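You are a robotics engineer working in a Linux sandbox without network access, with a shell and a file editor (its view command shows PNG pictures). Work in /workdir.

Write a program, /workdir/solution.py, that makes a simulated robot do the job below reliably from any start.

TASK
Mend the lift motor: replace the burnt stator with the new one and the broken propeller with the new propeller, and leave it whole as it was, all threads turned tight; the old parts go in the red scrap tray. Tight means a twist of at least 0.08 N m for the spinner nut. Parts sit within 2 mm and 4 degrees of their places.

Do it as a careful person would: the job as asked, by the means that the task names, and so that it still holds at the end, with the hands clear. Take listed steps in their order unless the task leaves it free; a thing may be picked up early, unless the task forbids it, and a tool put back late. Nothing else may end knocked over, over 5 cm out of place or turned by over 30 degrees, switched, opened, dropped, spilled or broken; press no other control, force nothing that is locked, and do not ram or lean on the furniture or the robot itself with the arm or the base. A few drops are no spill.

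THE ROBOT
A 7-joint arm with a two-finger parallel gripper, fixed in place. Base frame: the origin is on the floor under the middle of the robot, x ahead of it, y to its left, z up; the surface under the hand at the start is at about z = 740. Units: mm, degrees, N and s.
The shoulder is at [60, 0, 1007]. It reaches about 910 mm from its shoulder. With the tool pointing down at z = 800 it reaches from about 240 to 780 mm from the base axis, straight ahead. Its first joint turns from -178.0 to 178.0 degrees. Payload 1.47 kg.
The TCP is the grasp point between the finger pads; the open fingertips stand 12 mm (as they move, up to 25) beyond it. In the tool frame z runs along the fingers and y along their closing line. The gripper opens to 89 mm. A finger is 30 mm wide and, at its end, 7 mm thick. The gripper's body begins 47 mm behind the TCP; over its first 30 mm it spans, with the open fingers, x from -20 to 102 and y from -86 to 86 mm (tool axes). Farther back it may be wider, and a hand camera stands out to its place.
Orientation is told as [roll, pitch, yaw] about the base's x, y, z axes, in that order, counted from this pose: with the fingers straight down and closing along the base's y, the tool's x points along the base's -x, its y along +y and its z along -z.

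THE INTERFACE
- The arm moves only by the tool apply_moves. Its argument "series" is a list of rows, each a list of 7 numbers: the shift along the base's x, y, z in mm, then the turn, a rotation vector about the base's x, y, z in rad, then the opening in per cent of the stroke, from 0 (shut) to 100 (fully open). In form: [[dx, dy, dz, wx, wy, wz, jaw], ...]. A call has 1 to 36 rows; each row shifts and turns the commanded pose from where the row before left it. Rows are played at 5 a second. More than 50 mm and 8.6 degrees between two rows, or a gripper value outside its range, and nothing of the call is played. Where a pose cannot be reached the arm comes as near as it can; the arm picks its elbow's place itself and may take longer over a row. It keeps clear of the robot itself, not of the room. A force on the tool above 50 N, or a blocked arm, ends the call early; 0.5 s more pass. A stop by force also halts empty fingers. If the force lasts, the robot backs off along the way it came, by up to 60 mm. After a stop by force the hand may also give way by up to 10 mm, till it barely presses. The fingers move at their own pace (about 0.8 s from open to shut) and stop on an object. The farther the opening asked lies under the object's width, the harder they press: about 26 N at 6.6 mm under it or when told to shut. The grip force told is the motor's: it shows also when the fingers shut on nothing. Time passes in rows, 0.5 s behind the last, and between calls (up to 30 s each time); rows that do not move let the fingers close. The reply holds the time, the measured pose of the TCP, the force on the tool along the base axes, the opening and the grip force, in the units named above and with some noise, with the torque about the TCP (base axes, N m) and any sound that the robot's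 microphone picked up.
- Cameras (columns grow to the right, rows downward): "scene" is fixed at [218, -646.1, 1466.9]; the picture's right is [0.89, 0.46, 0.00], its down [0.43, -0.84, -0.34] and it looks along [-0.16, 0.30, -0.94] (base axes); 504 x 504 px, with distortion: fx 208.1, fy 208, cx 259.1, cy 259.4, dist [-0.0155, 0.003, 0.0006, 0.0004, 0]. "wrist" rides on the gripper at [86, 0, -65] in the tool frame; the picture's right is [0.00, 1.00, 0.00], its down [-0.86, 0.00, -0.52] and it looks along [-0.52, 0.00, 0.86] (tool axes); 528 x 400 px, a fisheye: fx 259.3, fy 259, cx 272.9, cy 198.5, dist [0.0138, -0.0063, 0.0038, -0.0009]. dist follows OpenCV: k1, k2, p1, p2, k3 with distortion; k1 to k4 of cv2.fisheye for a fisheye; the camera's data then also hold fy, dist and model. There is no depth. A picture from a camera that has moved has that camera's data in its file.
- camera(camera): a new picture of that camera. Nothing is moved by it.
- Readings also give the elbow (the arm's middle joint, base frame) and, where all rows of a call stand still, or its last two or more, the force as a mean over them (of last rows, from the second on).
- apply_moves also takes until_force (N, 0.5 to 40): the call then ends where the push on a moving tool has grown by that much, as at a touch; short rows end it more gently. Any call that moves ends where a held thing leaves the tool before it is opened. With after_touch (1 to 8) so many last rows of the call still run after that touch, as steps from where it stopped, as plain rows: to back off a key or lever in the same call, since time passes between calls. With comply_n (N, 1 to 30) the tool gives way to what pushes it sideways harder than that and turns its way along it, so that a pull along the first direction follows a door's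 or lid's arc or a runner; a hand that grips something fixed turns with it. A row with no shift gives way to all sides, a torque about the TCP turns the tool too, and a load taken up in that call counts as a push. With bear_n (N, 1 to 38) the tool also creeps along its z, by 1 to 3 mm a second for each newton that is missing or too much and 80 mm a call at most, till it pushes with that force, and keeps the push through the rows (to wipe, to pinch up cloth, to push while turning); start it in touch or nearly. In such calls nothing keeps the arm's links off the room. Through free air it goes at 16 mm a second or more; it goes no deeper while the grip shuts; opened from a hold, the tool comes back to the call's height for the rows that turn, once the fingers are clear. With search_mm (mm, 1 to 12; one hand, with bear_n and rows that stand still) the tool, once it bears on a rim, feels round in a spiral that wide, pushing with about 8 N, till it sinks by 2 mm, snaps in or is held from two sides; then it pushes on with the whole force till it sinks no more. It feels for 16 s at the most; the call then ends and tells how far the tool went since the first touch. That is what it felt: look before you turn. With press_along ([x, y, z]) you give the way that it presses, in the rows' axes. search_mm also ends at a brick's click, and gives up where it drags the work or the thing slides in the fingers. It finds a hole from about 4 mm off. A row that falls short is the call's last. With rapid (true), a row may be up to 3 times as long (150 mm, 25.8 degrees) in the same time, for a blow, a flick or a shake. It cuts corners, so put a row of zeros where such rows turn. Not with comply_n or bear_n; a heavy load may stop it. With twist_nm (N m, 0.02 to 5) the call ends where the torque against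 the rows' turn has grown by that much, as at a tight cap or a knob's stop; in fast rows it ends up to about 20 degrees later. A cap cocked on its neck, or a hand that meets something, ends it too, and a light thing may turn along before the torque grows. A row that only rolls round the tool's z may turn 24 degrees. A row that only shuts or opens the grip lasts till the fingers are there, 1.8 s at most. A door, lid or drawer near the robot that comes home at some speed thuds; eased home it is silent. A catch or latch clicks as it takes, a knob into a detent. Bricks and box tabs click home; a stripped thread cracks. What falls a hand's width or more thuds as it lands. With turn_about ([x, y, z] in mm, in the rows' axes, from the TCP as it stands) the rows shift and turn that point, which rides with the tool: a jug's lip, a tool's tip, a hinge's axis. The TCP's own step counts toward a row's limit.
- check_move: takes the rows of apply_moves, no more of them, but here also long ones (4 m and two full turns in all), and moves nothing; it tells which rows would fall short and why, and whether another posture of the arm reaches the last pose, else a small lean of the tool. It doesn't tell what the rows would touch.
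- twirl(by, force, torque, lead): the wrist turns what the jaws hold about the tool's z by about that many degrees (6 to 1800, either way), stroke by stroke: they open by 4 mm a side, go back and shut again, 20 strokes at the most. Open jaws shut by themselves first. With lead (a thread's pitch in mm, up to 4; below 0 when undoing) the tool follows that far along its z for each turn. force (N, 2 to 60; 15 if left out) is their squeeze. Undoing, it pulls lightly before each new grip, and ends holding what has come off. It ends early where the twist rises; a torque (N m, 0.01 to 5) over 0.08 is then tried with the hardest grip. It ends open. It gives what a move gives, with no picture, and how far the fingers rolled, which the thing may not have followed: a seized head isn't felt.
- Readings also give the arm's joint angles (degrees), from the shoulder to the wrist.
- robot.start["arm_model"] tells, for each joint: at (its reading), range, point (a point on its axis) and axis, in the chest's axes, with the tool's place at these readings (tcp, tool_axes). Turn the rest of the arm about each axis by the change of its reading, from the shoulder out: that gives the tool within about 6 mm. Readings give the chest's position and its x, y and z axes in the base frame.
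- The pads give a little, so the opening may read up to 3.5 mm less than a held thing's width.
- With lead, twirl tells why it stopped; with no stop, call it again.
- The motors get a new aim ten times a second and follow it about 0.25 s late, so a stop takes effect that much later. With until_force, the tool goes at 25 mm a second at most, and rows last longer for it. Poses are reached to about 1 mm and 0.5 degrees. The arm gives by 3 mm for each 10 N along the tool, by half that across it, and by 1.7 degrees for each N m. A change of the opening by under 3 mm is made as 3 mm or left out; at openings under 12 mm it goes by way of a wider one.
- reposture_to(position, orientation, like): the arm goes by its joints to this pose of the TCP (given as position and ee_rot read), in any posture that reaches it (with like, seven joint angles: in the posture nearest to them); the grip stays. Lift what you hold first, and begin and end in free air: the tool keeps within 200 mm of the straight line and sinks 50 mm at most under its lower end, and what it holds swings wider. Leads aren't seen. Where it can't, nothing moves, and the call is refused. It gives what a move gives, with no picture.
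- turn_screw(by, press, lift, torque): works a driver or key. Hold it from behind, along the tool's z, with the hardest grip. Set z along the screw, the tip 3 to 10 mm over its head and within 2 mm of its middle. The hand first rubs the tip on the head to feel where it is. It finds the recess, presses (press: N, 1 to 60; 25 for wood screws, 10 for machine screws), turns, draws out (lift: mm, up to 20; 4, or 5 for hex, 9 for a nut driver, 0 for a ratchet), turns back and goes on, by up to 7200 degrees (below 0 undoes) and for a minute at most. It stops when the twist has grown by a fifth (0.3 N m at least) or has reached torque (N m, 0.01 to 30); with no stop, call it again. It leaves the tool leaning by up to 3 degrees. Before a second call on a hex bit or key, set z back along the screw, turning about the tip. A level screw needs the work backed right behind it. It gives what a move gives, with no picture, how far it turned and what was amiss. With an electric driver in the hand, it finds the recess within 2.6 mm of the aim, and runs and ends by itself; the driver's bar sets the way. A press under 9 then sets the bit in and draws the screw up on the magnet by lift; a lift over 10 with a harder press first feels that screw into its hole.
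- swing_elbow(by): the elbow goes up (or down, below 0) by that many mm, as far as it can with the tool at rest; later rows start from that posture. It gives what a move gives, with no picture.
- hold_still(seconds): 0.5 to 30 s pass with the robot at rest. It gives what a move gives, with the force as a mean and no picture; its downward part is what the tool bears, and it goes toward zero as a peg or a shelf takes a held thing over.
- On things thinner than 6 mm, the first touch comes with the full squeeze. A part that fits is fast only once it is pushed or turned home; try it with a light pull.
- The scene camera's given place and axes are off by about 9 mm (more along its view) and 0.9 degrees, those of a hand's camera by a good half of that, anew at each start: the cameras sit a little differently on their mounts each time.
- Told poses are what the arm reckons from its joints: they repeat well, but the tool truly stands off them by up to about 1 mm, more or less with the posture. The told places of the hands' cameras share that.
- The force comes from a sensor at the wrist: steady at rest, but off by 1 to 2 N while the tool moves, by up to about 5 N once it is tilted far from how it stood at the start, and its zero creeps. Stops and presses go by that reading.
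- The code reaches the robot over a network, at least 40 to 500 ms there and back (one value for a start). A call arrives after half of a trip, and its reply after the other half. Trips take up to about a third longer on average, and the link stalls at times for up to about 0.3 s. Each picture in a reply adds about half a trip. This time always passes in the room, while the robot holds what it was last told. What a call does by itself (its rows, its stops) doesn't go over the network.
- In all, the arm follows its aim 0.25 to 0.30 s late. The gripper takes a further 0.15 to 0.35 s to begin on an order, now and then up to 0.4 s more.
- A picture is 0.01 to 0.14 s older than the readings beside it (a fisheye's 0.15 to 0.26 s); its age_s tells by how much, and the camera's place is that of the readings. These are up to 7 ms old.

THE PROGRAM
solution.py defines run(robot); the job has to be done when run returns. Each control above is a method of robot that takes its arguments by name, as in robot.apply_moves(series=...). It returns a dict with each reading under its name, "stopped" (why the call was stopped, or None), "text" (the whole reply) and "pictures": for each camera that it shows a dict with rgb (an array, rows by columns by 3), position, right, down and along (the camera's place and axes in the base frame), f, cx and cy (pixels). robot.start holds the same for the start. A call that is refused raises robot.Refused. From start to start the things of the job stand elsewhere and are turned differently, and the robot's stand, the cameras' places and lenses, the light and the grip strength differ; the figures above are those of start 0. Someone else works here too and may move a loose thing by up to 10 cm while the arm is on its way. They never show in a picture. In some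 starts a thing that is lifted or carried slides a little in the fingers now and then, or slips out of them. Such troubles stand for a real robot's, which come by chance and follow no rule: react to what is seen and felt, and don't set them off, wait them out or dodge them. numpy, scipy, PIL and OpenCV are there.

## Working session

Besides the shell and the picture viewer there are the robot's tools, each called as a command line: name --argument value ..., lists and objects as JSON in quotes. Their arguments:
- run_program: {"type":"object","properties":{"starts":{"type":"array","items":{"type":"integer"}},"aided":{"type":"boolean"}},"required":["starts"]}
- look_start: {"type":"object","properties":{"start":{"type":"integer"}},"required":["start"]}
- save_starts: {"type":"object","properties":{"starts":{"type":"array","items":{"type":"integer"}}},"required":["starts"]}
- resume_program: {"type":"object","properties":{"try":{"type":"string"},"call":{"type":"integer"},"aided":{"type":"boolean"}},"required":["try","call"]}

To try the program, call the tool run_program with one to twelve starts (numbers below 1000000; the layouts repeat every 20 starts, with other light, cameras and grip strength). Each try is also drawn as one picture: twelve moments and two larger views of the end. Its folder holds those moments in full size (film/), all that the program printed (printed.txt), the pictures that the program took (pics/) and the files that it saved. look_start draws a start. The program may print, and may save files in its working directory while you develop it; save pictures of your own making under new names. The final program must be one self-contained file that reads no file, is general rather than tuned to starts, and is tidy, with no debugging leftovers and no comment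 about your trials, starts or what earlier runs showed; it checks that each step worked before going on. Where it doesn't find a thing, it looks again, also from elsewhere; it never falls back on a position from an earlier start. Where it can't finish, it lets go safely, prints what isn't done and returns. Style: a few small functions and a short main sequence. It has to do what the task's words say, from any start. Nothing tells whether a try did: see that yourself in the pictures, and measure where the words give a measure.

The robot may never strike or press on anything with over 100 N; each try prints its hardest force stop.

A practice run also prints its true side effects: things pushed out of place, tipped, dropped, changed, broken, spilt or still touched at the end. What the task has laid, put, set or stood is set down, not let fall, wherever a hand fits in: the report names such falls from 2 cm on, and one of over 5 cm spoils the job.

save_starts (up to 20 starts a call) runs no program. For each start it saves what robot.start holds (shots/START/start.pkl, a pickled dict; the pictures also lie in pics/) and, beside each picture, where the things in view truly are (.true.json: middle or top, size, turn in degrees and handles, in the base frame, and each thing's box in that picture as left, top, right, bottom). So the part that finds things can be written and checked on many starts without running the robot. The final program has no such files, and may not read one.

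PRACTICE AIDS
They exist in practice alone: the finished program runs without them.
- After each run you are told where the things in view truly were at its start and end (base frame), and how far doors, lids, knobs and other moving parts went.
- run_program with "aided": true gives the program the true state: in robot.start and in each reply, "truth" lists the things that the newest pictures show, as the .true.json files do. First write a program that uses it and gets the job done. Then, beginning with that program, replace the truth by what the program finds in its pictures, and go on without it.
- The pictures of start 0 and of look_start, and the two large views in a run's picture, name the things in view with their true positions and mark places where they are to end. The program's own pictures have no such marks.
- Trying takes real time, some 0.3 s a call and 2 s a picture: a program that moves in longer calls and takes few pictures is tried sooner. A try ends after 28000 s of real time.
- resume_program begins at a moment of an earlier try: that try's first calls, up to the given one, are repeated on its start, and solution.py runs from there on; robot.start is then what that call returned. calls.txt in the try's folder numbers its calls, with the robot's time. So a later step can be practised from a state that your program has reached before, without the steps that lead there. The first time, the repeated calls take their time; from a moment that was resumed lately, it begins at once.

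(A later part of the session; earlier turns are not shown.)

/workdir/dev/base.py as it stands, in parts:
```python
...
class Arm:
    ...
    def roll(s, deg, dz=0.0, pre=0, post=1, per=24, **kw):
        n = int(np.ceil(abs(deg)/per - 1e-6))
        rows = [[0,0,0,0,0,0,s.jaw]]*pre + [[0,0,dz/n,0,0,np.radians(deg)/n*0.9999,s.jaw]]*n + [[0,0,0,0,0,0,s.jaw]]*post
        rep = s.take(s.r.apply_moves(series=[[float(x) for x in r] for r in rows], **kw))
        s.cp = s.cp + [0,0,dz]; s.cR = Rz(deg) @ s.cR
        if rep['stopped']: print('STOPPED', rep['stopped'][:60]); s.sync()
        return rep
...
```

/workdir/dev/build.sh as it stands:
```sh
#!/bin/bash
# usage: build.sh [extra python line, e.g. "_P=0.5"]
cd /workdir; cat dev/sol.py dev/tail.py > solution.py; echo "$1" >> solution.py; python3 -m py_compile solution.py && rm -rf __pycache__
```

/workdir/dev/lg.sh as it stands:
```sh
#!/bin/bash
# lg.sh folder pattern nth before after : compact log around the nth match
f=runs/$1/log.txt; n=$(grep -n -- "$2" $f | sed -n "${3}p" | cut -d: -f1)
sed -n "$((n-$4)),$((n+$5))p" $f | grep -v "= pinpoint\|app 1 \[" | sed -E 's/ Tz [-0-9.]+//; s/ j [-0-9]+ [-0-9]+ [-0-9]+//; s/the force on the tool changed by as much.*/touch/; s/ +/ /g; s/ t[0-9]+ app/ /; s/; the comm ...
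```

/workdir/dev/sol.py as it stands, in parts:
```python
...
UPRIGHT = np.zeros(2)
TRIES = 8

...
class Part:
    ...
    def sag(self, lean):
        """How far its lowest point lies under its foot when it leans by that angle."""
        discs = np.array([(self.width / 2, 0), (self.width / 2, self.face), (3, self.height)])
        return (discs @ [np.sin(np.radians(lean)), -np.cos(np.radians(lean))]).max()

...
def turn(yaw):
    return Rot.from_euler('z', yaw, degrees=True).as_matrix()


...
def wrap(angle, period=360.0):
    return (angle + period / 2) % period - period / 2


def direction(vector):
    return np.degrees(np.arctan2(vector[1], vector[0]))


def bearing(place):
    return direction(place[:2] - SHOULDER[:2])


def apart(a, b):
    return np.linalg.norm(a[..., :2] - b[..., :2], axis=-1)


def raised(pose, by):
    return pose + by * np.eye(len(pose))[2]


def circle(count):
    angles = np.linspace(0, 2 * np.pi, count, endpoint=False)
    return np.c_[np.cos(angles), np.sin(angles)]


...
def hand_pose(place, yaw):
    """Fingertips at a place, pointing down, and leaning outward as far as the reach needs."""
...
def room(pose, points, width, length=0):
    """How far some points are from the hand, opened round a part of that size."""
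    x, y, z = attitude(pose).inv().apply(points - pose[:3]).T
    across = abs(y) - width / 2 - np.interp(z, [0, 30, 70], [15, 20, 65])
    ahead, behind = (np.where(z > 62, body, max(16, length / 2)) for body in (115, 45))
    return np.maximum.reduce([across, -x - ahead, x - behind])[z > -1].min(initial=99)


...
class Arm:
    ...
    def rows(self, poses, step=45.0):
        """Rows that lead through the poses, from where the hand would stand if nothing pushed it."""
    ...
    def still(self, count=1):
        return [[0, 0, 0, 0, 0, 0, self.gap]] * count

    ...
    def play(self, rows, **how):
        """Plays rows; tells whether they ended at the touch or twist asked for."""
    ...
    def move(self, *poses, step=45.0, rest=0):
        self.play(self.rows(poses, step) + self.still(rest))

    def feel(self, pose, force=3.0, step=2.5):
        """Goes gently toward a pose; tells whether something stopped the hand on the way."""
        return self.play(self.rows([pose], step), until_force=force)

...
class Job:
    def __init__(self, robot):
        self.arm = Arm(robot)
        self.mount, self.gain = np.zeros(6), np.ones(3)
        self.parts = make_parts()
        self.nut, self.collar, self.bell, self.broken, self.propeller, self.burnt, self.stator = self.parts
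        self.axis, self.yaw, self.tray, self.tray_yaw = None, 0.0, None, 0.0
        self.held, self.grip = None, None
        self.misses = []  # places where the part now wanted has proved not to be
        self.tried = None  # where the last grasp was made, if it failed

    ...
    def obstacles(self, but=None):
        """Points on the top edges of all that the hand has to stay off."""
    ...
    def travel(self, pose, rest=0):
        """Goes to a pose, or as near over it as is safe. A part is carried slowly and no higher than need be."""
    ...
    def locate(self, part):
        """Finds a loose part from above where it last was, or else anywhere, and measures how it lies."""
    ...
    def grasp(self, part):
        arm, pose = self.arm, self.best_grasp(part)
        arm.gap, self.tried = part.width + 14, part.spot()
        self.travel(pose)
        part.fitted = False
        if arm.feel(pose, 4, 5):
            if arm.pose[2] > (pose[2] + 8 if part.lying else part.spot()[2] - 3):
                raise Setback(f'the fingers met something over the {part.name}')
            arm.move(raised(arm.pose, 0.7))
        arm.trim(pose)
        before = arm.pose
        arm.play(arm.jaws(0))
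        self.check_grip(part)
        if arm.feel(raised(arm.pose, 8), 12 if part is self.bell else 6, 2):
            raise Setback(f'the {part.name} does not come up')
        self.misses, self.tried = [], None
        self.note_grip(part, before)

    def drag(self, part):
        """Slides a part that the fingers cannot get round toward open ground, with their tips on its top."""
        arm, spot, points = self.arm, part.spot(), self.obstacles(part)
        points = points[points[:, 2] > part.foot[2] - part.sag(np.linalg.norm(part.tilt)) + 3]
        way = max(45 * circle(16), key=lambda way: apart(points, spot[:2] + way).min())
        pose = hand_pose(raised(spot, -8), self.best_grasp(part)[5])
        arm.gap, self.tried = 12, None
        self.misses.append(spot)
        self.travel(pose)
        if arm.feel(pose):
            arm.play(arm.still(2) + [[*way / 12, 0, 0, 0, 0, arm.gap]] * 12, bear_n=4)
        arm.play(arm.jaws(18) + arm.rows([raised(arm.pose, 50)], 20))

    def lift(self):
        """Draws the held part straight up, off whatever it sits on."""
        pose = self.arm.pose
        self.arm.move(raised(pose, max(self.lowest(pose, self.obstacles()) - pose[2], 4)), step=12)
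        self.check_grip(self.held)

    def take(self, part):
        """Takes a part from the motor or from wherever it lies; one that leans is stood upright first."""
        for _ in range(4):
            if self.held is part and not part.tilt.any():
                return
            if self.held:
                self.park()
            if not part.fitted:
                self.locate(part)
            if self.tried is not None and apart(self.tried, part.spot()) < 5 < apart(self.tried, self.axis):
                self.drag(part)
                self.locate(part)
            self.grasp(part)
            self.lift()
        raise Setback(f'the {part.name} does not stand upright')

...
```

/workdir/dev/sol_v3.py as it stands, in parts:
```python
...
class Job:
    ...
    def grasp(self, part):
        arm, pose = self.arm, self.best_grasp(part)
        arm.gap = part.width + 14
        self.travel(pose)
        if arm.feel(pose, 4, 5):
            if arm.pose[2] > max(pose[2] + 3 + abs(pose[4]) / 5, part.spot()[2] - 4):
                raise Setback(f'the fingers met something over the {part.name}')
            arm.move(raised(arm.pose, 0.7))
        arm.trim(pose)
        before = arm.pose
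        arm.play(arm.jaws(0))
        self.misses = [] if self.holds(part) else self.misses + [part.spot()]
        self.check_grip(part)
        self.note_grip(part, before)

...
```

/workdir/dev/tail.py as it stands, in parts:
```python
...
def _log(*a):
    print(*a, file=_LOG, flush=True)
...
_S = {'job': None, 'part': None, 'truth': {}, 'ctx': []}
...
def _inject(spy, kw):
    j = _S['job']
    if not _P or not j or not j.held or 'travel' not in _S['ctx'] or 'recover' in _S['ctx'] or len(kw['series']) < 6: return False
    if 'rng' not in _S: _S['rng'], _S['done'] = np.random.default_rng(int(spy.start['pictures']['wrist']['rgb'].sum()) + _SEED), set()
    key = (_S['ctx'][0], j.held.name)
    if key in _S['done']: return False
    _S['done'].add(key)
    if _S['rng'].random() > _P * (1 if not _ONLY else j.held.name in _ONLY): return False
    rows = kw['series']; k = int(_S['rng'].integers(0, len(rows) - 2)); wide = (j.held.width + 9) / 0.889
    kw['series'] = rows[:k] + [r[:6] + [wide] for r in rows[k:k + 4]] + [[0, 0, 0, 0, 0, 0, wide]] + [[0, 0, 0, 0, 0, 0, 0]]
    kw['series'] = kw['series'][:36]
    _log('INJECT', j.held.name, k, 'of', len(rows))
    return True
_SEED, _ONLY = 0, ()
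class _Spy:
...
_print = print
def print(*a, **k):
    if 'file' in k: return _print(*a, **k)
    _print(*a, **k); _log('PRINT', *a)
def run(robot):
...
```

```bash
cd /workdir; for s in 12 1 19; do dev/lg.sh 025_start$s "> drag" 1 1 6; dev/lg.sh 025_start$s "met something" 1 3 0 | head -3; done; for s in 16 17 6 9; do dev/lg.sh 025_start$s "> drag" 1 1 5;  done 2>/dev/null | grep -v "^>" | cut -c1-150
```

```text
 = locate broken propeller [ 423.8 -527. 770.2] mid [ 422.9 -527.2 775.6] tilt [-8.5 -2.5] head 11.0 TRUE [436.0, -524.0, 774.0] foot 769.0 yaw -169.0 tilt 0
> drag broken propeller
 91  3 [ 422.7 -527.3 841.8] [ 0.1 0. -169.1] F [-0.1 -0.3 0.4] gap 12.6 
 92  18 until=3.0 [ 422.4 -527.5 805. ] [ 0.1 0. -169.1] F [-0.3 0.1 1.1] gap 12.6 row 18: touch
 93  14 bear_=4 [ 454.6 -559.9 796.9] [ 0.2 0. -169.1] F [ 0.1 -0.3 0.3] gap 12.6 
 94  4 [ 454.3 -559.1 846.4] [ 0.2 0. -169. ] F [ 0. -0.4 0.1] gap 18.5 
> locate broken propeller
 95  5 [ 422.6 -528.6 915.2] [ -0.1 0.1 -169. ] F [-0.5 0.2 0.5] gap 59.6 
> grasp broken propeller
 79  20 [ 423.1 -526.2 874.6] [ 0.1 0.1 -168.2] F [ 0.1 -0.1 0.3] gap 35.5 
 80  17 until=4 [ 422.7 -526.6 800.4] [ -0.1 0. -168.8] F [-0.2 0.3 1. ] gap 35.5 row 17: touch
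 = locate broken propeller [ 427.9 -434.4 758.4] mid [ 427.3 -432.9 763.6] tilt [-7.2 16.2] head 5.5 TRUE [442.0, -431.0, 766.0] foot 745.0 yaw -175.0 tilt 17
> drag broken propeller
 128  4 [ 426.2 -431.4 821. ] [0.3 0.3 5.3] F [-0.1 -0.1 0.1] gap 11.5 
 129  15 until=3.0 [ 426.9 -433.1 795.8] [-0.1 -0.2 5.3] F [ 0.1 -0.6 0.8] gap 11.9 row 14: touch
 130  14 bear_=4 [ 444.2 -474.2 778.5] [-0.1 -0.2 5.3] F [-0.1 0.2 0.2] gap 11.5 
 131  4 [ 443.1 -473.5 827.8] [-0.1 -0.2 5.3] F [0.4 0.1 0.4] gap 17.6 
> locate broken propeller
 132  5 [ 426.7 -431.5 915.8] [ 0. -0.2 5.8] F [-0.5 0.5 0. ] gap 60.1 
> grasp broken propeller
 116  8 [ 428. -432.3 822.4] [0.1 0.1 9.6] F [0.1 0. 0.3] gap 36.4 
 117  8 until=4 [ 427.2 -433.4 793.8] [0.1 0.1 9.6] F [-0.1 -0.1 0.8] gap 36.4 row 8: touch
 = locate broken propeller [ 408.5 -608.1 749. ] mid [ 408.5 -608.1 754.5] tilt [0. 0.] head 329.5 TRUE [421.0, -615.0, 754.0] foot 749.0 yaw 150.0 tilt 0
> drag broken propeller
 121  3 [ 408.5 -608. 834.3] [ -0.1 0.1 149.3] F [-0.2 -0.5 0.3] gap 12.1 
 122  23 until=3.0 [ 408.5 -607.5 794.2] [ -0.2 0. 149.8] F [-0.3 0.1 0.9] gap 12.1 row 18: touch
 123  14 bear_=4 [ 407.7 -634.9 782.6] [ -0.1 0. 149.8] F [-0.7 -0.6 0.1] gap 12.1 out of reach, approached as far as the arm can: row 10 (row 10: the arm is stretched; s
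 124  4 [ 407.4 -634.1 799.6] [ -0.1 -0.1 149.8] F [-0.1 -0.3 0.3] gap 18.0 out of reach, approached as far as the arm can: row 3 (row 3: the arm is stretched; short by 1
> locate broken propeller
 125  6 [ 407.2 -632.9 823.9] [ 0.2 0. 149.7] F [0. 0.1 0.4] gap 60.5 out of reach, approached as far as the arm can: row 1 (row 1: the arm is stretched; short by 13.0 mm
> grasp broken propeller
 109  16 [ 407.8 -608.6 853.7] [ 0. -0.2 149.6] F [ 0.1 -0.2 -0.1] gap 36.0 
 110  16 until=4 [ 408.7 -607.8 800.3] [ 0. -0.2 149.6] F [-0.3 0.3 1.4] gap 36.0 row 13: touch
 = locate collar [ 338.7 -433.7 744.5] mid [ 338.7 -432.1 748.1] tilt [ 0. 24.] head 0.0 TRUE [339.0, -430.0, 750.0] foot 740.0 yaw -133.0 tilt 41
 71  3 [ 338.8 -430.6 807. ] [ -0.1 0.1 -101.9] F [ 0.1 -0.2 0.4] gap 11.6 
 72  16 until=3.0 [ 339.7 -430.7 782.5] [ 0.1 0. -102.1] F [0.3 0.1 0.2] gap 11.6 row 13: touch
 73  14 bear_=4 [ 306.6 -399.5 773.6] [ 0.3 -0.2 -102.1] F [ 0.9 -1.3 3.9] gap 11.6 
 74  4 [ 306.6 -399.2 822.9] [ 0.3 -0.1 -102.1] F [0.1 0. 0.2] gap 17.6 
 = locate broken propeller [ 357.9 -584.1 753. ] mid [ 357.9 -584.1 758.5] tilt [0. 0.] head 323.0 TRUE [370.0, -592.0, 758.0] foot 753.0 yaw 143.0 ti
 101  25 [ 358.6 -584.8 810.4] [ 0.1 0. 142.8] F [-0.1 0. 0.2] gap 12.5 
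 102  12 until=3.0 [ 357.8 -584.1 789.4] [ 0. 0. 142.7] F [-0.1 0.1 1. ] gap 12.5 row 11: touch
 103  14 bear_=4 [ 317.1 -567.3 789.1] [ -0.2 0.2 142.9] F [ 2. -1.3 4.3] gap 12.5 
 104  4 [ 315.8 -566.8 837.9] [ -0.2 0.2 142.9] F [-0.1 0. 0. ] gap 18.4 
 = locate collar [ 330.4 -355.5 740. ] mid [ 330.4 -355.5 744. ] tilt [0. 0.] head 0.0 TRUE [331.0, -355.0, 744.0] foot 740.0 yaw -134.0 tilt 0
 91  3 [ 331.6 -355.4 806.1] [ 0. -0.1 -31. ] F [ 0.2 -0.3 0.3] gap 11.6 
 92  17 until=3.0 [ 329.4 -355.2 774.1] [ 0. -0.1 -31. ] F [-0.2 0.6 1.4] gap 11.6 row 16: touch
 93  14 bear_=4 [ 297.4 -323.7 772.7] [ -0.2 -0.3 -31. ] F [ 1.7 -1.5 4.6] gap 11.6 
 94  4 [ 296.9 -323.1 822.7] [ 0.1 0.1 -31. ] F [-0.4 -0.4 0. ] gap 17.6 
 = locate new propeller [ 501.3 -358.3 758.6] mid [ 501.5 -358.5 764.1] tilt [ 2.1 -2.1] head 179.5 TRUE [502.0, -359.0, 765.0] foot 742.0 yaw -175.0 
 185  3 [ 502.4 -359.3 815.1] [ 0.3 0.2 179.2] F [ 0.1 0. -0.4] gap 11.6 
 186  12 until=3.0 [ 501.6 -359.4 798. ] [ -0.5 0. 179.7] F [-0.1 0.2 0.3] gap 11.6 row 9: touch
 187  14 bear_=4 [ 534.5 -326.9 791.5] [ -0.5 0. 179.8] F [-0.1 0. -0.2] gap 11.6 
 188  4 [ 534. -326.6 841.9] [ -0.4 0.1 179.8] F [ 0.1 0. -0.2] gap 17.7 
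```

```bash
cd /workdir; python3 - <<'EOF'
p='dev/sol.py'; s=open(p).read()
def rep(a,b,n=1):
    global s
    assert s.count(a)==n,(s.count(a),a)
    s=s.replace(a,b)
a=s.index("    def drag(self, part):"); b=s.index("    def lift(self):")
s=s[:a]+'''    def drag(self, part, attempt):
        """Slides a part that the fingers cannot get round toward open ground, with their shut tips on its top."""
        arm, spot, points = self.arm, part.spot(), self.obstacles(part)
        walls = points[points[:, 2] > part.foot[2] - part.sag(np.linalg.norm(part.tilt)) + 3]
        way = max(circle(16), key=lambda way: sum(apart(walls, spot[:2] + way * far).min() for far in (15, 30, 45)))
        heading = direction(way) + (0, 60, -60)[attempt % 3]
        way, yaw = turn(heading)[:, 0], bearing(spot) + 180 + wrap(heading + 90 - bearing(spot), 180)
        shifts = [r * turn(part.heading)[:, 0] for r in (0, 40, -40, 65)] if part.bladed else [(part.width / 2 - 10) * way]
        poses = [hand_pose(raised(spot + shift, -3), yaw) for shift in np.roll(shifts, -attempt, 0)]
        pose = max(poses, key=lambda pose: min(room(pose, points, -14), 3))
        arm.gap = 0
        self.travel(pose)
        if arm.feel(raised(pose, -12)):
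            arm.play(arm.still(2) + arm.rows([hand_pose(arm.pose[:3] + 45 * way, yaw)], 4), bear_n=4)
        arm.move(raised(arm.pose, 50), step=20)

'''+s[b:]
rep('''            if self.tried is not None and apart(self.tried, part.spot()) < 5 < apart(self.tried, self.axis):
                self.drag(part)
                self.locate(part)
''','''            failures = sum(apart(spot, part.spot()) < 5 < apart(spot, self.axis) for spot in self.tried)
            if failures:
                self.misses += [part.spot()] * int(failures % 3 == 0)
                self.drag(part, failures - 1)
                self.locate(part)
''')
rep("self.tried = None  # where the last grasp was made, if it failed","self.tried = []  # places where it could not be taken")
rep("arm.gap, self.tried = part.width + 14, part.spot()\n","arm.gap = part.width + 14\n        self.tried.append(part.spot())\n")
rep("self.misses, self.tried = [], None","self.misses, self.tried = [], []")
rep("TRIES = 8","TRIES = 12")
open(p,'w').write(s)
EOF
for s in 12 1 19; do grep -n "> drag" -B6 runs/025_start$s/log.txt | grep -m1 "> locate\|camera" ; grep -m1 -B3 "met something" runs/025_start$s/log.txt | head -3 | cut -c1-60;  done; sed -n 1,5p runs/025_start19/calls.txt; sed -n 108,114p runs/025_start19/calls.txt; cat dev/e14.py | head -40
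```

```text
130-  88 camera TRUE [436.0, -524.0, 774.0] foot 769.0 yaw -169.0 tilt 0
> grasp broken propeller
  79 t184 app 20 [ 423.1 -526.2  874.6] [   0.1    0.1 -168.
  80 t189 app 17 until=4 [ 422.7 -526.6  800.4] [  -0.1    0
190-  125 camera TRUE [442.0, -431.0, 766.0] foot 745.0 yaw -175.0 tilt 17
> grasp broken propeller
  116 t257 app 8 [ 428.  -432.3  822.4] [0.1 0.1 9.6] F [0.1
  117 t260 app 8 until=4 [ 427.2 -433.4  793.8] [0.1 0.1 9.6
191-  118 camera TRUE [421.0, -615.0, 754.0] foot 749.0 yaw 150.0 tilt 0
> grasp broken propeller
  109 t263 app 16 [ 407.8 -608.6  853.7] [  0.   -0.2 149.6]
  110 t266 app 16 until=4 [ 408.7 -607.8  800.3] [  0.   -0.
1 4.4 s reposture_to
2 5.6 s apply_moves
3 5.8 s camera
4 8.0 s apply_moves
5 8.2 s camera
108 257.5 s camera
109 262.9 s apply_moves
110 266.2 s apply_moves
111 267.4 s apply_moves
112 269.4 s apply_moves
113 272.8 s apply_moves
114 273.1 s camera
def run(robot):
    a = Arm(robot); wall()
    for tw in (0.15, 0.15, 0.2):
        play(a, [[0,0,0,0,0,-np.radians(3),0]]*20, twist_nm=tw); a.show('tw %.2f' % tw)
        a.pic(); a.tr('spinner nut')
    a.take(robot.twirl(by=60, force=30, torque=0.15, lead=1.0)); a.show('twirl'); a.pic(); a.tr('spinner nut')
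    a.take(robot.twirl(by=90, force=60, torque=1.0, lead=1.0)); a.show('twirl'); a.pic(); a.tr('spinner nut', 'motor bell', 'new propeller')
    a.sync()
    play(a, still(0))
    for k in range(12):
        play(a, [[0,0,0,0,0,-np.radians(4),0]]); a.show('step %d' % k)
    a.pic(); a.tr('spinner nut', 'motor bell', 'new propeller')
```

```bash
cd /workdir; python3 - <<'EOF'
p='dev/tail.py'; s=open(p).read()
s=s.replace("""_S['rng'], _S['done'] = np.random.default_rng(int(spy.start['pictures']['wrist']['rgb'].sum()) + _SEED), set()""","""_S['rng'], _S['done'] = np.random.default_rng(int(spy.start['pictures']['wrist']['rgb'].sum()) + _SEED), []""")
s=s.replace("if key in _S['done']: return False","if _S['done'].count(key) >= _TIMES: return False").replace("_S['done'].add(key)","_S['done'].append(key)")
s=s.replace("_SEED, _ONLY = 0, ()","""_SEED, _ONLY, _TIMES, _STOP = 0, (), 1, 99
_persist = Job.persist
def _limited(self, *a):
    _S['steps'] = _S.get('steps', 0) + 1
    return _S['steps'] > _STOP or _persist(self, *a)
Job.persist = _limited""")
s=s.replace("""    _print(*a, **k); _log('PRINT', *a)""","""    if 'injection' not in str(a): _print(str(a[-1])[:70])
    _log('PRINT', *a)""")
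open(p,'w').write(s)
EOF
dev/build.sh "_P=1; _SEED=2; _TIMES=3; _STOP=4; TRIES=20"
```

```text
(no output)
```

run_program --starts '[12,1,19,4,2,8,13,10]' --aided true

```text
start 12: the program ran to its end; ended at 2270 s after 998 calls; force stops 0; side effects: lift broken was dropped, not set down; picture: runs/026_start12/film.png
truly, at the start (base frame, mm): new stator middle [542.0, -526.0, 756.0], turned 119.0 degrees; new propeller middle [609.0, -362.0, 766.0], turned 135.0 degrees; motor bell middle [436.0, -472.0, 802.0], turned -135.0 degrees; spinner nut middle [436.0, -472.0, 833.0], turned -135.0 degrees; broken propeller middle [445.0, -460.0, 806.0], turned -127.0 degrees; lift scrap top [314.0, -644.0, 753.0], turned -135.0 degrees; red scrap tray middle [314.0, -644.0, 761.0], turned -135.0 degrees; motor test block middle [436.0, -472.0, 771.0], turned -135.0 degrees; blue project board middle [461.0, -496.0, 756.0], turned -135.0 degrees; landing pad middle [137.0, -793.0, 764.0], its own corners [[139.0, -802.0, 741.0], [147.0, -677.0, 750.0], [165.0, -748.0, 830.0], [130.0, -946.0, 741.0]], 19% lying open
truly, at the end (base frame, mm): new stator middle [542.0, -527.0, 756.0], turned 119.0 degrees; new propeller middle [609.0, -363.0, 766.0], turned 135.0 degrees; propeller collar middle [278.0, -407.0, 744.0], turned -134.0 degrees; motor bell middle [436.0, -472.0, 802.0], turned -135.0 degrees; spinner nut middle [233.0, -454.0, 752.0], turned 42.0 degrees; burnt stator middle [436.0, -472.0, 785.0], turned -135.0 degrees; broken propeller middle [439.0, -567.0, 754.0], turned 155.0 degrees; lift scrap top [314.0, -644.0, 753.0], turned -135.0 degrees; motor test block middle [436.0, -472.0, 771.0], turned -135.0 degrees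; blue project board middle [461.0, -497.0, 756.0], turned -135.0 degrees; red scrap tray middle [314.0, -644.0, 761.0], turned -135.0 degrees; lift motor leaflet middle [637.0, -704.0, 873.0], turned -126.0 degrees
the fingers met something over the broken propeller
the fingers met something over the broken propeller
the fingers met something over the broken propeller
the fingers met something over the broken propeller
the fingers met something over the broken propeller
the broken propeller cannot be found
the broken propeller cannot be found
the broken propeller cannot be found
the broken propeller cannot be found
the broken propeller cannot be found
the broken propeller cannot be found
the broken propeller cannot be found
the broken propeller cannot be found
the broken propeller cannot be found
the broken propeller cannot be found
the broken propeller cannot be found
the broken propeller cannot be found
the broken propeller cannot be found
the broken propeller cannot be found
Not done: scrap the broken propeller; take off the bell; scrap the bur

start 1: the program ran to its end; ended at 1117 s after 529 calls; force stops 0; side effects: none; picture: runs/026_start1/film.png
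truly, at the start (base frame, mm): new stator middle [444.0, -176.0, 747.0], turned 34.0 degrees; new propeller middle [645.0, -256.0, 766.0], turned 135.0 degrees; propeller collar middle [472.0, -366.0, 816.0], turned -135.0 degrees; motor bell middle [472.0, -366.0, 802.0], turned -135.0 degrees; spinner nut middle [472.0, -366.0, 833.0], turned -135.0 degrees; burnt stator middle [472.0, -366.0, 785.0], turned -135.0 degrees; broken propeller middle [481.0, -354.0, 806.0], turned -127.0 degrees; lift scrap top [349.0, -537.0, 753.0], turned -135.0 degrees; motor test block middle [472.0, -366.0, 771.0], turned -135.0 degrees; blue project board middle [496.0, -390.0, 756.0], turned -135.0 degrees
truly, at the end (base frame, mm): new stator middle [444.0, -176.0, 747.0], turned 34.0 degrees; propeller collar middle [316.0, -299.0, 744.0], turned -121.0 degrees; motor bell middle [472.0, -366.0, 802.0], turned -135.0 degrees; spinner nut middle [270.0, -347.0, 752.0], turned 165.0 degrees; burnt stator middle [472.0, -366.0, 785.0], turned -135.0 degrees; broken propeller middle [348.0, -507.0, 758.0], turned -48.0 degrees; lift scrap top [352.0, -535.0, 753.0], turned -136.0 degrees; red scrap tray middle [352.0, -535.0, 761.0], turned -136.0 degrees; motor test block middle [472.0, -366.0, 771.0], turned -135.0 degrees; blue project board middle [496.0, -390.0, 756.0], turned -135.0 degrees; landing pad middle [172.0, -687.0, 764.0], its own corners [[174.0, -696.0, 741.0], [182.0, -571.0, 750.0], [201.0, -642.0, 830.0], [165.0, -840.0, 741.0]], 19% lying open; lift motor leaflet middle [661.0, -584.0, 873.0], turned -136.0 degrees
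the fingers met something over the collar
the broken propeller cannot be found
the broken propeller cannot be found
the broken propeller cannot be found
the fingers met something over the broken propeller
the fingers met something over the broken propeller
the fingers met something over the broken propeller
the fingers met something over the broken propeller
the fingers met something over the broken propeller
the fingers met something over the broken propeller
the broken propeller cannot be found
the fingers met something over the broken propeller
The motor is mended.

start 19: the program ran to its end; ended at 1828 s after 626 calls; force stops 0; side effects: none; picture: runs/026_start19/film.png
truly, at the start (base frame, mm): new stator middle [558.0, -496.0, 756.0], turned -77.0 degrees; new propeller middle [609.0, -433.0, 766.0], turned 135.0 degrees; propeller collar middle [436.0, -542.0, 816.0], turned -135.0 degrees; motor bell middle [436.0, -542.0, 802.0], turned -135.0 degrees; spinner nut middle [436.0, -542.0, 833.0], turned -135.0 degrees; burnt stator middle [436.0, -542.0, 785.0], turned -135.0 degrees; broken propeller middle [445.0, -530.0, 806.0], turned -127.0 degrees; lift scrap top [314.0, -714.0, 753.0], turned -135.0 degrees; motor test block middle [436.0, -542.0, 771.0], turned -135.0 degrees
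truly, at the end (base frame, mm): new stator middle [558.0, -496.0, 756.0], turned -77.0 degrees; new propeller middle [610.0, -433.0, 766.0], turned 135.0 degrees; propeller collar middle [380.0, -508.0, 753.0], turned -172.0 degrees; motor bell middle [436.0, -542.0, 802.0], turned -135.0 degrees; spinner nut middle [234.0, -524.0, 752.0], turned -156.0 degrees; burnt stator middle [436.0, -542.0, 785.0], turned -135.0 degrees; broken propeller middle [445.0, -530.0, 806.0], turned -127.0 degrees; lift scrap top [314.0, -714.0, 753.0], turned -135.0 degrees; motor test block middle [436.0, -542.0, 771.0], turned -135.0 degrees; blue project board middle [461.0, -567.0, 756.0], turned -135.0 degrees; lift motor leaflet middle [642.0, -742.0, 873.0], turned -134.0 degrees; red scrap tray middle [314.0, -714.0, 761.0], turned -135.0 degrees
the fingers met something over the spinner nut
the fingers met something over the spinner nut
the fingers met something over the collar
the fingers met something over the collar
the fingers met something over the collar
the fingers met something over the collar
the collar cannot be found
the collar cannot be found
the collar cannot be found
the collar cannot be found
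the collar cannot be found
the collar cannot be found
the collar cannot be found
the collar cannot be found
the collar cannot be found
the collar cannot be found
the collar cannot be found
the collar cannot be found
the collar cannot be found
the collar cannot be found
the collar cannot be found
Not done: take off the collar; scrap the broken propeller; take off th

start 4: the program ran to its end; ended at 948 s after 465 calls; force stops 0; side effects: none; picture: runs/026_start4/film.png
truly, at the start (base frame, mm): new stator middle [702.0, 112.0, 756.0], turned -50.0 degrees; new propeller middle [637.0, 175.0, 766.0], turned -180.0 degrees; propeller collar middle [592.0, -25.0, 816.0], turned -90.0 degrees; motor bell middle [592.0, -25.0, 802.0], turned -90.0 degrees; spinner nut middle [592.0, -25.0, 833.0], turned -90.0 degrees; broken propeller middle [590.0, -10.0, 806.0], turned -82.0 degrees; lift scrap top [627.0, -233.0, 753.0], turned -90.0 degrees; landing pad middle [607.0, -463.0, 764.0], its own corners [[616.0, -469.0, 741.0], [533.0, -375.0, 750.0], [596.0, -412.0, 830.0], [711.0, -577.0, 741.0]], 19% lying open; red scrap tray middle [627.0, -233.0, 761.0], turned -90.0 degrees
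truly, at the end (base frame, mm): new stator middle [702.0, 112.0, 756.0], turned -50.0 degrees; new propeller middle [637.0, 175.0, 766.0], turned -180.0 degrees; propeller collar middle [392.0, -54.0, 744.0], turned -91.0 degrees; motor bell middle [592.0, -25.0, 802.0], turned -90.0 degrees; spinner nut middle [436.0, -156.0, 752.0], turned -26.0 degrees; burnt stator middle [593.0, -25.0, 785.0], turned -90.0 degrees; broken propeller middle [605.0, -217.0, 758.0], turned -1.0 degrees; lift scrap top [627.0, -233.0, 753.0], turned -90.0 degrees; red scrap tray middle [627.0, -233.0, 761.0], turned -90.0 degrees; motor test block middle [592.0, -25.0, 771.0], turned -90.0 degrees; blue project board middle [627.0, -25.0, 756.0], turned -90.0 degrees; landing pad middle [607.0, -463.0, 764.0], its own corners [[616.0, -469.0, 741.0], [533.0, -375.0, 750.0], [596.0, -412.0, 830.0], [711.0, -577.0, 741.0]], 19% lying open; lift motor leaflet middle [895.0, -43.0, 873.0], turned -94.0 degrees
the spinner nut does not come up
the fingers met something over the spinner nut
the spinner nut does not come up
the spinner nut does not come up
the spinner nut does not come up
the spinner nut does not come up
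stopped in row 1: the held thing left the tool; the commanded pose is 
the broken propeller is not in the fingers
the broken propeller is not in the fingers
the broken propeller is not in the fingers
the broken propeller is not in the fingers
stopped in row 1: the held thing left the tool; the commanded pose is 
The motor is mended.

start 2: the program ran to its end; ended at 539 s after 261 calls; force stops 0; side effects: none; picture: runs/026_start2/film.png
truly, at the start (base frame, mm): new stator middle [415.0, -418.0, 753.0], turned -131.0 degrees; new propeller middle [609.0, -433.0, 766.0], turned 135.0 degrees; propeller collar middle [436.0, -542.0, 816.0], turned -135.0 degrees; motor bell middle [436.0, -542.0, 802.0], turned -135.0 degrees; spinner nut middle [436.0, -542.0, 833.0], turned -135.0 degrees; burnt stator middle [436.0, -542.0, 785.0], turned -135.0 degrees; broken propeller middle [445.0, -530.0, 806.0], turned -127.0 degrees; lift scrap top [314.0, -714.0, 753.0], turned -135.0 degrees
truly, at the end (base frame, mm): new stator middle [415.0, -418.0, 753.0], turned -130.0 degrees; new propeller middle [609.0, -433.0, 766.0], turned 135.0 degrees; propeller collar middle [280.0, -475.0, 744.0], turned 23.0 degrees; motor bell middle [437.0, -540.0, 802.0], turned -137.0 degrees; spinner nut middle [233.0, -521.0, 752.0], turned -159.0 degrees; burnt stator middle [437.0, -540.0, 785.0], turned -137.0 degrees; broken propeller middle [330.0, -708.0, 758.0], turned 132.0 degrees; lift scrap top [314.0, -714.0, 753.0], turned -135.0 degrees; red scrap tray middle [314.0, -714.0, 761.0], turned -135.0 degrees; motor test block middle [437.0, -540.0, 771.0], turned -137.0 degrees; blue project board middle [461.0, -567.0, 756.0],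 turned -135.0 degrees; landing pad middle [137.0, -863.0, 764.0], its own corners [[139.0, -873.0, 741.0], [147.0, -748.0, 750.0], [165.0, -818.0, 830.0], [130.0, -1017.0, 741.0]], 19% lying open; lift motor leaflet middle [637.0, -764.0, 873.0], turned -128.0 degrees
the spinner nut does not come up
stopped in row 9: the held thing left the tool; the commanded pose is 
The motor is mended.

start 8: the program ran to its end; ended at 527 s after 222 calls; force stops 0; side effects: none; picture: runs/026_start8/film.png
truly, at the start (base frame, mm): new stator middle [503.0, -347.0, 756.0], turned -9.0 degrees; new propeller middle [716.0, -327.0, 766.0], turned 135.0 degrees; motor bell middle [542.0, -436.0, 802.0], turned -135.0 degrees; spinner nut middle [542.0, -436.0, 833.0], turned -135.0 degrees; broken propeller middle [551.0, -424.0, 806.0], turned -127.0 degrees; lift scrap top [420.0, -608.0, 753.0], turned -135.0 degrees; landing pad middle [243.0, -757.0, 764.0], its own corners [[245.0, -767.0, 741.0], [253.0, -642.0, 750.0], [271.0, -712.0, 830.0], [236.0, -911.0, 741.0]], 19% lying open
truly, at the end (base frame, mm): 
the fingers met something over the broken propeller
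The motor is mended.

start 13: the program ran to its end; ended at 325 s after 148 calls; force stops 0; side effects: none; picture: runs/026_start13/film.png
truly, at the start (base frame, mm): new stator middle [572.0, -296.0, 756.0], turned -16.0 degrees; new propeller middle [716.0, -327.0, 766.0], turned 135.0 degrees; motor bell middle [542.0, -436.0, 802.0], turned -135.0 degrees; spinner nut middle [542.0, -436.0, 833.0], turned -135.0 degrees; broken propeller middle [551.0, -424.0, 806.0], turned -127.0 degrees; lift scrap top [420.0, -608.0, 753.0], turned -135.0 degrees; motor test block middle [542.0, -436.0, 771.0], turned -135.0 degrees; blue project board middle [567.0, -461.0, 756.0], turned -135.0 degrees
truly, at the end (base frame, mm): 
The motor is mended.

start 10: the program ran to its end; ended at 1970 s after 868 calls; force stops 0; side effects: lift broken was dropped, not set down; picture: runs/026_start10/film.png
truly, at the start (base frame, mm): new stator middle [387.0, -473.0, 756.0], turned 126.0 degrees; new propeller middle [574.0, -468.0, 766.0], turned 135.0 degrees; propeller collar middle [401.0, -578.0, 816.0], turned -135.0 degrees; motor bell middle [401.0, -578.0, 802.0], turned -135.0 degrees; spinner nut middle [401.0, -578.0, 833.0], turned -135.0 degrees; burnt stator middle [401.0, -578.0, 785.0], turned -135.0 degrees; broken propeller middle [410.0, -566.0, 806.0], turned -127.0 degrees; lift scrap top [278.0, -750.0, 753.0], turned -135.0 degrees; motor test block middle [401.0, -578.0, 771.0], turned -135.0 degrees; red scrap tray middle [278.0, -750.0, 761.0], turned -135.0 degrees
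truly, at the end (base frame, mm): new stator middle [387.0, -473.0, 756.0], turned 126.0 degrees; new propeller middle [574.0, -468.0, 766.0], turned 135.0 degrees; propeller collar middle [243.0, -514.0, 744.0], turned 112.0 degrees; motor bell middle [401.0, -578.0, 802.0], turned -135.0 degrees; spinner nut middle [197.0, -559.0, 752.0], turned -21.0 degrees; burnt stator middle [401.0, -577.0, 785.0], turned -135.0 degrees; broken propeller middle [352.0, -654.0, 760.0], turned 179.0 degrees; lift scrap top [279.0, -749.0, 753.0], turned -135.0 degrees; motor test block middle [401.0, -578.0, 771.0], turned -135.0 degrees; blue project board middle [426.0, -602.0, 756.0], turned -135.0 degrees; red scrap tray middle [279.0, -749.0, 761.0], turned -135.0 degrees; lift motor leaflet middle [606.0, -786.0, 873.0], turned -135.0 degrees; landing pad middle [102.0, -899.0, 764.0], its own corners [[104.0, -908.0, 741.0], [111.0, -783.0, 750.0], [130.0, -854.0, 830.0], [95.0, -1052.0, 741.0]], 19% lying open
the fingers met something over the collar
the broken propeller cannot be found
the broken propeller cannot be found
the broken propeller cannot be found
the broken propeller cannot be found
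the broken propeller cannot be found
the broken propeller cannot be found
the broken propeller cannot be found
the broken propeller cannot be found
the broken propeller cannot be found
the broken propeller cannot be found
the broken propeller cannot be found
the broken propeller cannot be found
the broken propeller cannot be found
the broken propeller cannot be found
the broken propeller cannot be found
the broken propeller cannot be found
the broken propeller cannot be found
the broken propeller cannot be found
the broken propeller cannot be found
Not done: scrap the broken propeller; take off the bell; scrap the bur
```

```bash
cd /workdir; for k in 1 2 3; do dev/lg.sh 026_start12 "> drag" $k 1 5 | grep -v "^>"; done; dev/lg.sh 026_start12 "cannot be found" 1 30 0 | grep "=\|camera" | cut -c1-120 | head -12; echo; for k in 1 2 3 4; do dev/lg.sh 026_start19 "> drag" $k 1 4 | grep -v "^>"; done; dev/lg.sh 026_start19 "cannot be found" 2 44 0 | grep "=\|camera" | cut -c1-120 | head -12
```

```text
 = locate broken propeller [ 403.2 -551.2 749. ] mid [ 403.2 -551.2 754.5] tilt [0. 0.] head 2.0 TRUE [417.0, -551.0, 754.0] foot 749.0 yaw -178.0 tilt 180
 154  27 [ 469.1 -549.4 814.1] [ 0.1 0.1 -157.6] F [-0.2 -0.1 0.5] gap 0.0 
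 155  18 until=3.0 [ 467. -549.5 776.7] [ 0.1 0. -157.1] F [ 0. -0.6 1.4] gap 0.0 row 18: touch
 156  14 bear_=4 [ 483. -588.4 773.7] [ 4.3 1. -157.6] F [-1.7 2.1 3.9] gap 0.0 
 157  3 [ 482.3 -588.1 823.1] [ 4.4 1.1 -157.5] F [-0.4 -0.3 0.4] gap 0.0 
 = locate broken propeller [ 403.4 -551.2 749. ] mid [ 403.4 -551.2 754.5] tilt [0. 0.] head 2.0 TRUE [417.0, -551.0, 754.0] foot 749.0 yaw -178.0 tilt 180
 176  13 [ 363.4 -553.4 806.4] [ 0. 0.1 82.4] F [-0.3 -0.2 1.1] gap 0.0 
 177  15 until=3.0 [ 363.2 -552.1 777.9] [ 0. 0. 82.4] F [-0.7 0.1 2. ] gap 0.0 row 14: touch
 178  14 bear_=4 [ 407.5 -558.6 780.5] [ 0.1 0. 82.4] F [-2.1 0.3 3.4] gap 0.0 
 179  3 [ 407.2 -558.4 830.7] [ 0. 0. 82.4] F [-0.2 -0.2 0.8] gap 0.0 
 = locate broken propeller [ 424.9 -560.2 749. ] mid [ 424.9 -560.2 754.5] tilt [0. 0.] head 337.0 TRUE [438.0, -566.0, 754.0] foot 749.0 yaw 157.0 tilt 180
 198  8 [ 461.6 -576. 807.5] [ 0. 0.1 -157.4] F [-0.5 0. 1.2] gap 0.0 
 199  15 until=3.0 [ 461.6 -576.5 778.6] [ -0.1 0.1 -157.5] F [-0.4 0.2 1.6] gap 0.0 row 14: touch
 200  14 bear_=4 [ 478. -614.6 773.7] [ 8.4 1.5 -157.8] F [-1.9 2.7 4.6] gap 0.0 
 201  3 [ 477.5 -614.1 823.3] [ 8.4 1.5 -157.6] F [-0.5 -0.3 0.6] gap 0.0 
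 = search broken propeller False [ 431.9 -454.4 767. ] [0. 0.]
 263 camera TRUE [439.0, -566.0, 754.0] foot 749.0 yaw 156.0 tilt 180
 265 camera TRUE [439.0, -566.0, 754.0] foot 749.0 yaw 156.0 tilt 180
 = settle broken propeller 0.36 [ 441.5 -458.4 797.6] on 786 tilt [4.2 4.2]
 = measure broken propeller FAILED
 267 camera TRUE [439.0, -566.0, 754.0] foot 749.0 yaw 156.0 tilt 180
 = search broken propeller False [ 440.3 -458.9 786.6] [4.2 4.2]
 269 camera TRUE [439.0, -566.0, 754.0] foot 749.0 yaw 156.0 tilt 180
 = search broken propeller False [ 440.3 -458.9 786.6] [4.2 4.2]
 271 camera TRUE [439.0, -566.0, 754.0] foot 749.0 yaw 156.0 tilt 180
 = search broken propeller False [ 440.3 -458.9 786.6] [4.2 4.2]
 273 camera TRUE [439.0, -566.0, 754.0] foot 749.0 yaw 156.0 tilt 180

 = locate spinner nut [ 390.3 -539.5 767. ] mid [ 390.3 -539.5 779.5] tilt [0. 0.] head 0.0 TRUE [389.0, -539.0, 781.0] foot 769.0 yaw 105.0 tilt 0
 64  11 [ 389.7 -539.4 873.7] [-0.4 0. 67.4] F [ 0.2 -0.1 0.1] gap 0.0 
 65  35 until=3.0 [ 390.1 -539.8 818.4] [-0.2 0.1 67.3] F [-0.1 -0.3 0.7] gap 0.0 row 25: touch
 66  14 bear_=4 [ 347.7 -522.8 805.3] [-0.2 0. 67.3] F [ 0.1 -0.1 0.2] gap 0.0 
 67  3 [ 347.7 -522.8 855.4] [-0.2 0. 67.4] F [-0.2 -0.2 -0.1] gap 0.0 
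 = locate spinner nut [ 384. -493.9 759.2] mid [ 374.9 -502.5 759.2] tilt [-65.8 -61.5] head 0.0 TRUE [374.0, -503.0, 759.0] foot 745.0 yaw -47.0 tilt 90
 84  4 [ 375.5 -502.1 825.6] [ 0.1 0.1 44.9] F [-0.1 0.3 -0.1] gap 0.0 
 85  23 until=3.0 [ 376.3 -502.2 793.4] [ 0. 0.2 44.8] F [ 0.1 -0.2 -0.1] gap 0.0 row 15: touch
 86  14 bear_=4 [ 343.7 -470.7 783.1] [-0.1 -0.3 44.9] F [-0.1 -0.3 0.3] gap 0.0 
 87  3 [ 343.3 -470.8 833.9] [-0.1 -0.2 44.9] F [-0.3 -0.3 -0.4] gap 0.0 
 = locate collar [ 390.6 -514.2 760. ] mid [ 393.5 -516.9 760. ] tilt [ 65.8 -61.5] head 0.0 TRUE [393.0, -517.0, 759.0] foot 745.0 yaw -135.0 tilt 90
 180  12 [ 396.1 -519.2 874.7] [-0.2 0. 45.1] F [-0.1 -0.2 0.3] gap 0.0 
 181  36 until=3.0 [ 395.9 -518.8 793.5] [-0.1 0. 45. ] F [-0.1 0. 0.7] gap 0.0 row 34: touch
 182  14 bear_=4 [ 364.1 -487.7 780.9] [-0.1 0. 45. ] F [-0.1 0. -0.1] gap 0.0 
 183  3 [ 363.1 -487.5 831.2] [-0.2 0.1 45. ] F [ 0.1 -0.2 0. ] gap 0.0 
 = locate collar [ 383.6 -507.1 749. ] mid [ 383.6 -507.1 753. ] tilt [0. 0.] head 0.0 TRUE [383.0, -507.0, 753.0] foot 749.0 yaw -157.0 tilt 180
 200  10 [ 383.9 -506.2 834.8] [-0.2 0.2 45. ] F [ 0.1 -0.4 0.3] gap 0.0 
 201  28 until=3.0 [ 383.1 -506.4 781.5] [ 0.1 -0.3 44.9] F [-0.1 -0.5 0.7] gap 0.0 row 24: touch
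 202  14 bear_=4 [ 352.3 -474.3 770.4] [ 0. -0.1 45.2] F [-0.4 -0.2 0.1] gap 0.0 
 203  3 [ 351.8 -474.4 819.9] [-0.1 -0.1 45.2] F [-0.4 -0.4 0.4] gap 0.0 
 261 camera TRUE [382.0, -507.0, 753.0] foot 749.0 yaw -160.0 tilt 180
 = search collar True [ 382.5 -507.4 749. ] [0. 0.]
 263 camera TRUE [382.0, -507.0, 753.0] foot 749.0 yaw -160.0 tilt 180
 265 camera TRUE [382.0, -507.0, 753.0] foot 749.0 yaw -160.0 tilt 180
 = settle collar 0.89 [ 382.7 -507.5 757. ] on 749 tilt [0. 0.]
 = locate collar [ 382.7 -507.5 749. ] mid [ 382.7 -507.5 753. ] tilt [0. 0.] head 0.0 TRUE [382.0, -507.0, 753.0] foot 
 267  19 until=3.0 [ 382.6 -507.8 781.4] [ 0.1 0. 165. ] F [-0.7 0.1 0.9] gap 0.0 row 16: touch
 268  14 bear_=4 [ 394.2 -465.4 773.3] [ 0. 0.1 164.9] F [-1.5 -2. 3.4] gap 0.0 
 271 camera TRUE [381.0, -507.0, 753.0] foot 749.0 yaw -164.0 tilt 180
 = search collar False [ 382.7 -507.5 749. ] [0. 0.]
 273 camera TRUE [381.0, -507.0, 753.0] foot 749.0 yaw -164.0 tilt 180
 = search collar False [ 382.7 -507.5 749. ] [0. 0.]
```

```bash
cd /workdir; wc -l dev/sol.py solution.py; dev/lg.sh 026_start4 "does not come up" 1 7 3 | cut -c1-160; dev/lg.sh 026_start4 "does not come up" 3 6 0 | cut -c1-160; echo; dev/lg.sh 026_start2 "does not come up" 1 7 3 | cut -c1-160; echo; dev/lg.sh 026_start4 "is not in the fingers" 1 6 0 | cut -c1-160
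```

```text
  1020 dev/sol.py
  1122 solution.py
  2142 total
 = locate spinner nut [592.9 -25.5 826.3] mid [592.9 -25.5 838.8] tilt [0. 0.] head 0.0 TRUE [592.0, -25.0, 839.0] foot 826.0 yaw 162.0 tilt 0
> grasp spinner nut
 54  3 [592.7 -25.7 898.1] [ -0.1 0. 179.9] F [ 0.2 0.1 -0.2] gap 34.8 
 55  9 until=4 [592.6 -26.2 852.9] [ -0.1 -0.1 179.9] F [ 0.1 0.2 -0.2] gap 34.8 
 58  4 until=6 [593.3 -25.6 853. ] [ -0.1 -0.1 -179.6] F [ 1.2 0. -0.1] gap 20.0 row 3: touch
PRINT Setback: the spinner nut does not come up
> recover
 59  2 [593.3 -25.6 853. ] [ -0.1 -0.1 -179.6] F [ 0.7 0.1 -0. ] gap 20.0 
 60  3 [592.9 -25.3 892.6] [ -0.2 -0.1 -179.6] F [ 0.3 0.2 -0.2] gap 30.0 
 = locate spinner nut [592.5 -25.4 826.3] mid [592.5 -25.4 838.8] tilt [0. 0.] head 0.0 TRUE [592.0, -25.0, 839.0] foot 826.0 yaw 160.0 tilt 0
> grasp spinner nut
 108  3 [592.2 -24.9 897.8] [ -0.2 0. -89.8] F [ 0.4 0.3 -0.1] gap 34.8 
 109  9 until=4 [592.4 -25.5 853.6] [ -0.2 0. -89.8] F [0.5 0.2 0.3] gap 34.8 
 111  5 until=6 [592.2 -25.7 853.3] [ 0. -0.1 -89.8] F [0.7 0.2 0.1] gap 20.0 row 4: touch
PRINT Setback: the spinner nut does not come up

 54  3 [ 363.9 -535.8 817.5] [ -0.1 0.1 -16. ] F [-0.2 0.1 -0.2] gap 34.4 
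 55  9 until=4 [ 362.6 -535.8 776.8] [ 0.3 -0.2 -16. ] F [ 0. -0.3 -0.3] gap 34.4 
 60  4 until=6 [ 359.9 -537.7 781.1] [ 0. 0.2 -16.4] F [-0.8 -1.5 0. ] gap 20.0 row 4: touch
PRINT Setback: the spinner nut does not come up
> recover
 61  2 [ 359.7 -537.5 780.9] [ 0. 0.2 -16.4] F [-0.6 -0.8 -0.1] gap 20.0 
 62  3 [ 359.2 -537.6 820.1] [ 0. 0.2 -16.4] F [-0.4 -0.2 -0.4] gap 30.1 

 318  8 until=4 [483.4 -61.3 773.6] [-0.1 0.2 57.2] F [0.3 0.1 1.3] gap 36.0 row 8: touch
PRINT Setback: the broken propeller is not in the fingers
```

```bash
cd /workdir; grep -n "cannot be found" runs/026_start10/log.txt | head -1; n=$(grep -n INJECT runs/026_start10/log.txt | tail -1 | cut -d: -f1); sed -n "$n,$((n+40))p" runs/026_start10/log.txt | grep "camera\|= " | cut -c1-130 | head -14; echo; n=$(grep -n "cannot be found" runs/026_start1/log.txt | head -1 | cut -d: -f1); sed -n "$((n-50)),${n}p" runs/026_start1/log.txt | grep "camera\|= " | cut -c1-130 | head -10
```

```text
319:PRINT Setback: the broken propeller cannot be found
  150 camera TRUE [352.0, -654.0, 760.0] foot 747.0 yaw 179.0 tilt 82
  = find_patches 0.97 [ 279.1 -746.6  773. ] -45.0
  152 camera TRUE [352.0, -654.0, 760.0] foot 747.0 yaw 179.0 tilt 82
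  = pinpoint broken propeller 0.32 [ 411.5 -790.2  776. ] on 765 tilt [0. 0.] off 10.4
  = pinpoint broken propeller 0.35 [ 337.5 -657.   760. ] on 749 tilt [0. 0.] off 0.7
  = search broken propeller False [ 328.7 -674.3  749. ] [0. 0.]
  154 camera TRUE [352.0, -654.0, 760.0] foot 747.0 yaw 179.0 tilt 82
  = pinpoint broken propeller 0.47 [ 335.4 -655.2  760. ] on 749 tilt [0. 0.] off 0.0
  = search broken propeller True [ 335.4 -655.2  749. ] [0. 0.]
  156 camera TRUE [352.0, -654.0, 760.0] foot 747.0 yaw 179.0 tilt 82
  = pinpoint broken propeller 0.33 [ 339.4 -654.7  760. ] on 749 tilt [0. 0.] off 1.2
  = pinpoint broken propeller 0.48 [ 414.8 -535.6  760. ] on 749 tilt [0. 0.] off 0.4
  = search broken propeller True [ 414.8 -535.6  749. ] [0. 0.]
  158 camera TRUE [352.0, -654.0, 760.0] foot 747.0 yaw 179.0 tilt 82

  181 camera TRUE [481.0, -353.0, 822.0] foot 802.0 yaw -126.0 tilt 10
  = search broken propeller False [ 478.4 -355.4  799. ] [0. 0.]
  183 camera TRUE [481.0, -353.0, 822.0] foot 802.0 yaw -126.0 tilt 10
  = search broken propeller False [ 478.4 -355.4  799. ] [0. 0.]
  185 camera TRUE [481.0, -353.0, 822.0] foot 802.0 yaw -126.0 tilt 10
  = search broken propeller False [ 478.4 -355.4  799. ] [0. 0.]
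  187 camera TRUE [481.0, -353.0, 822.0] foot 802.0 yaw -126.0 tilt 10
  = search broken propeller False [ 478.4 -355.4  799. ] [0. 0.]
  189 camera TRUE [481.0, -353.0, 822.0] foot 802.0 yaw -126.0 tilt 10
  = pinpoint broken propeller 0.34 [ 448.  -374.6  778. ] on 767 tilt [0. 0.] off 8.7
```

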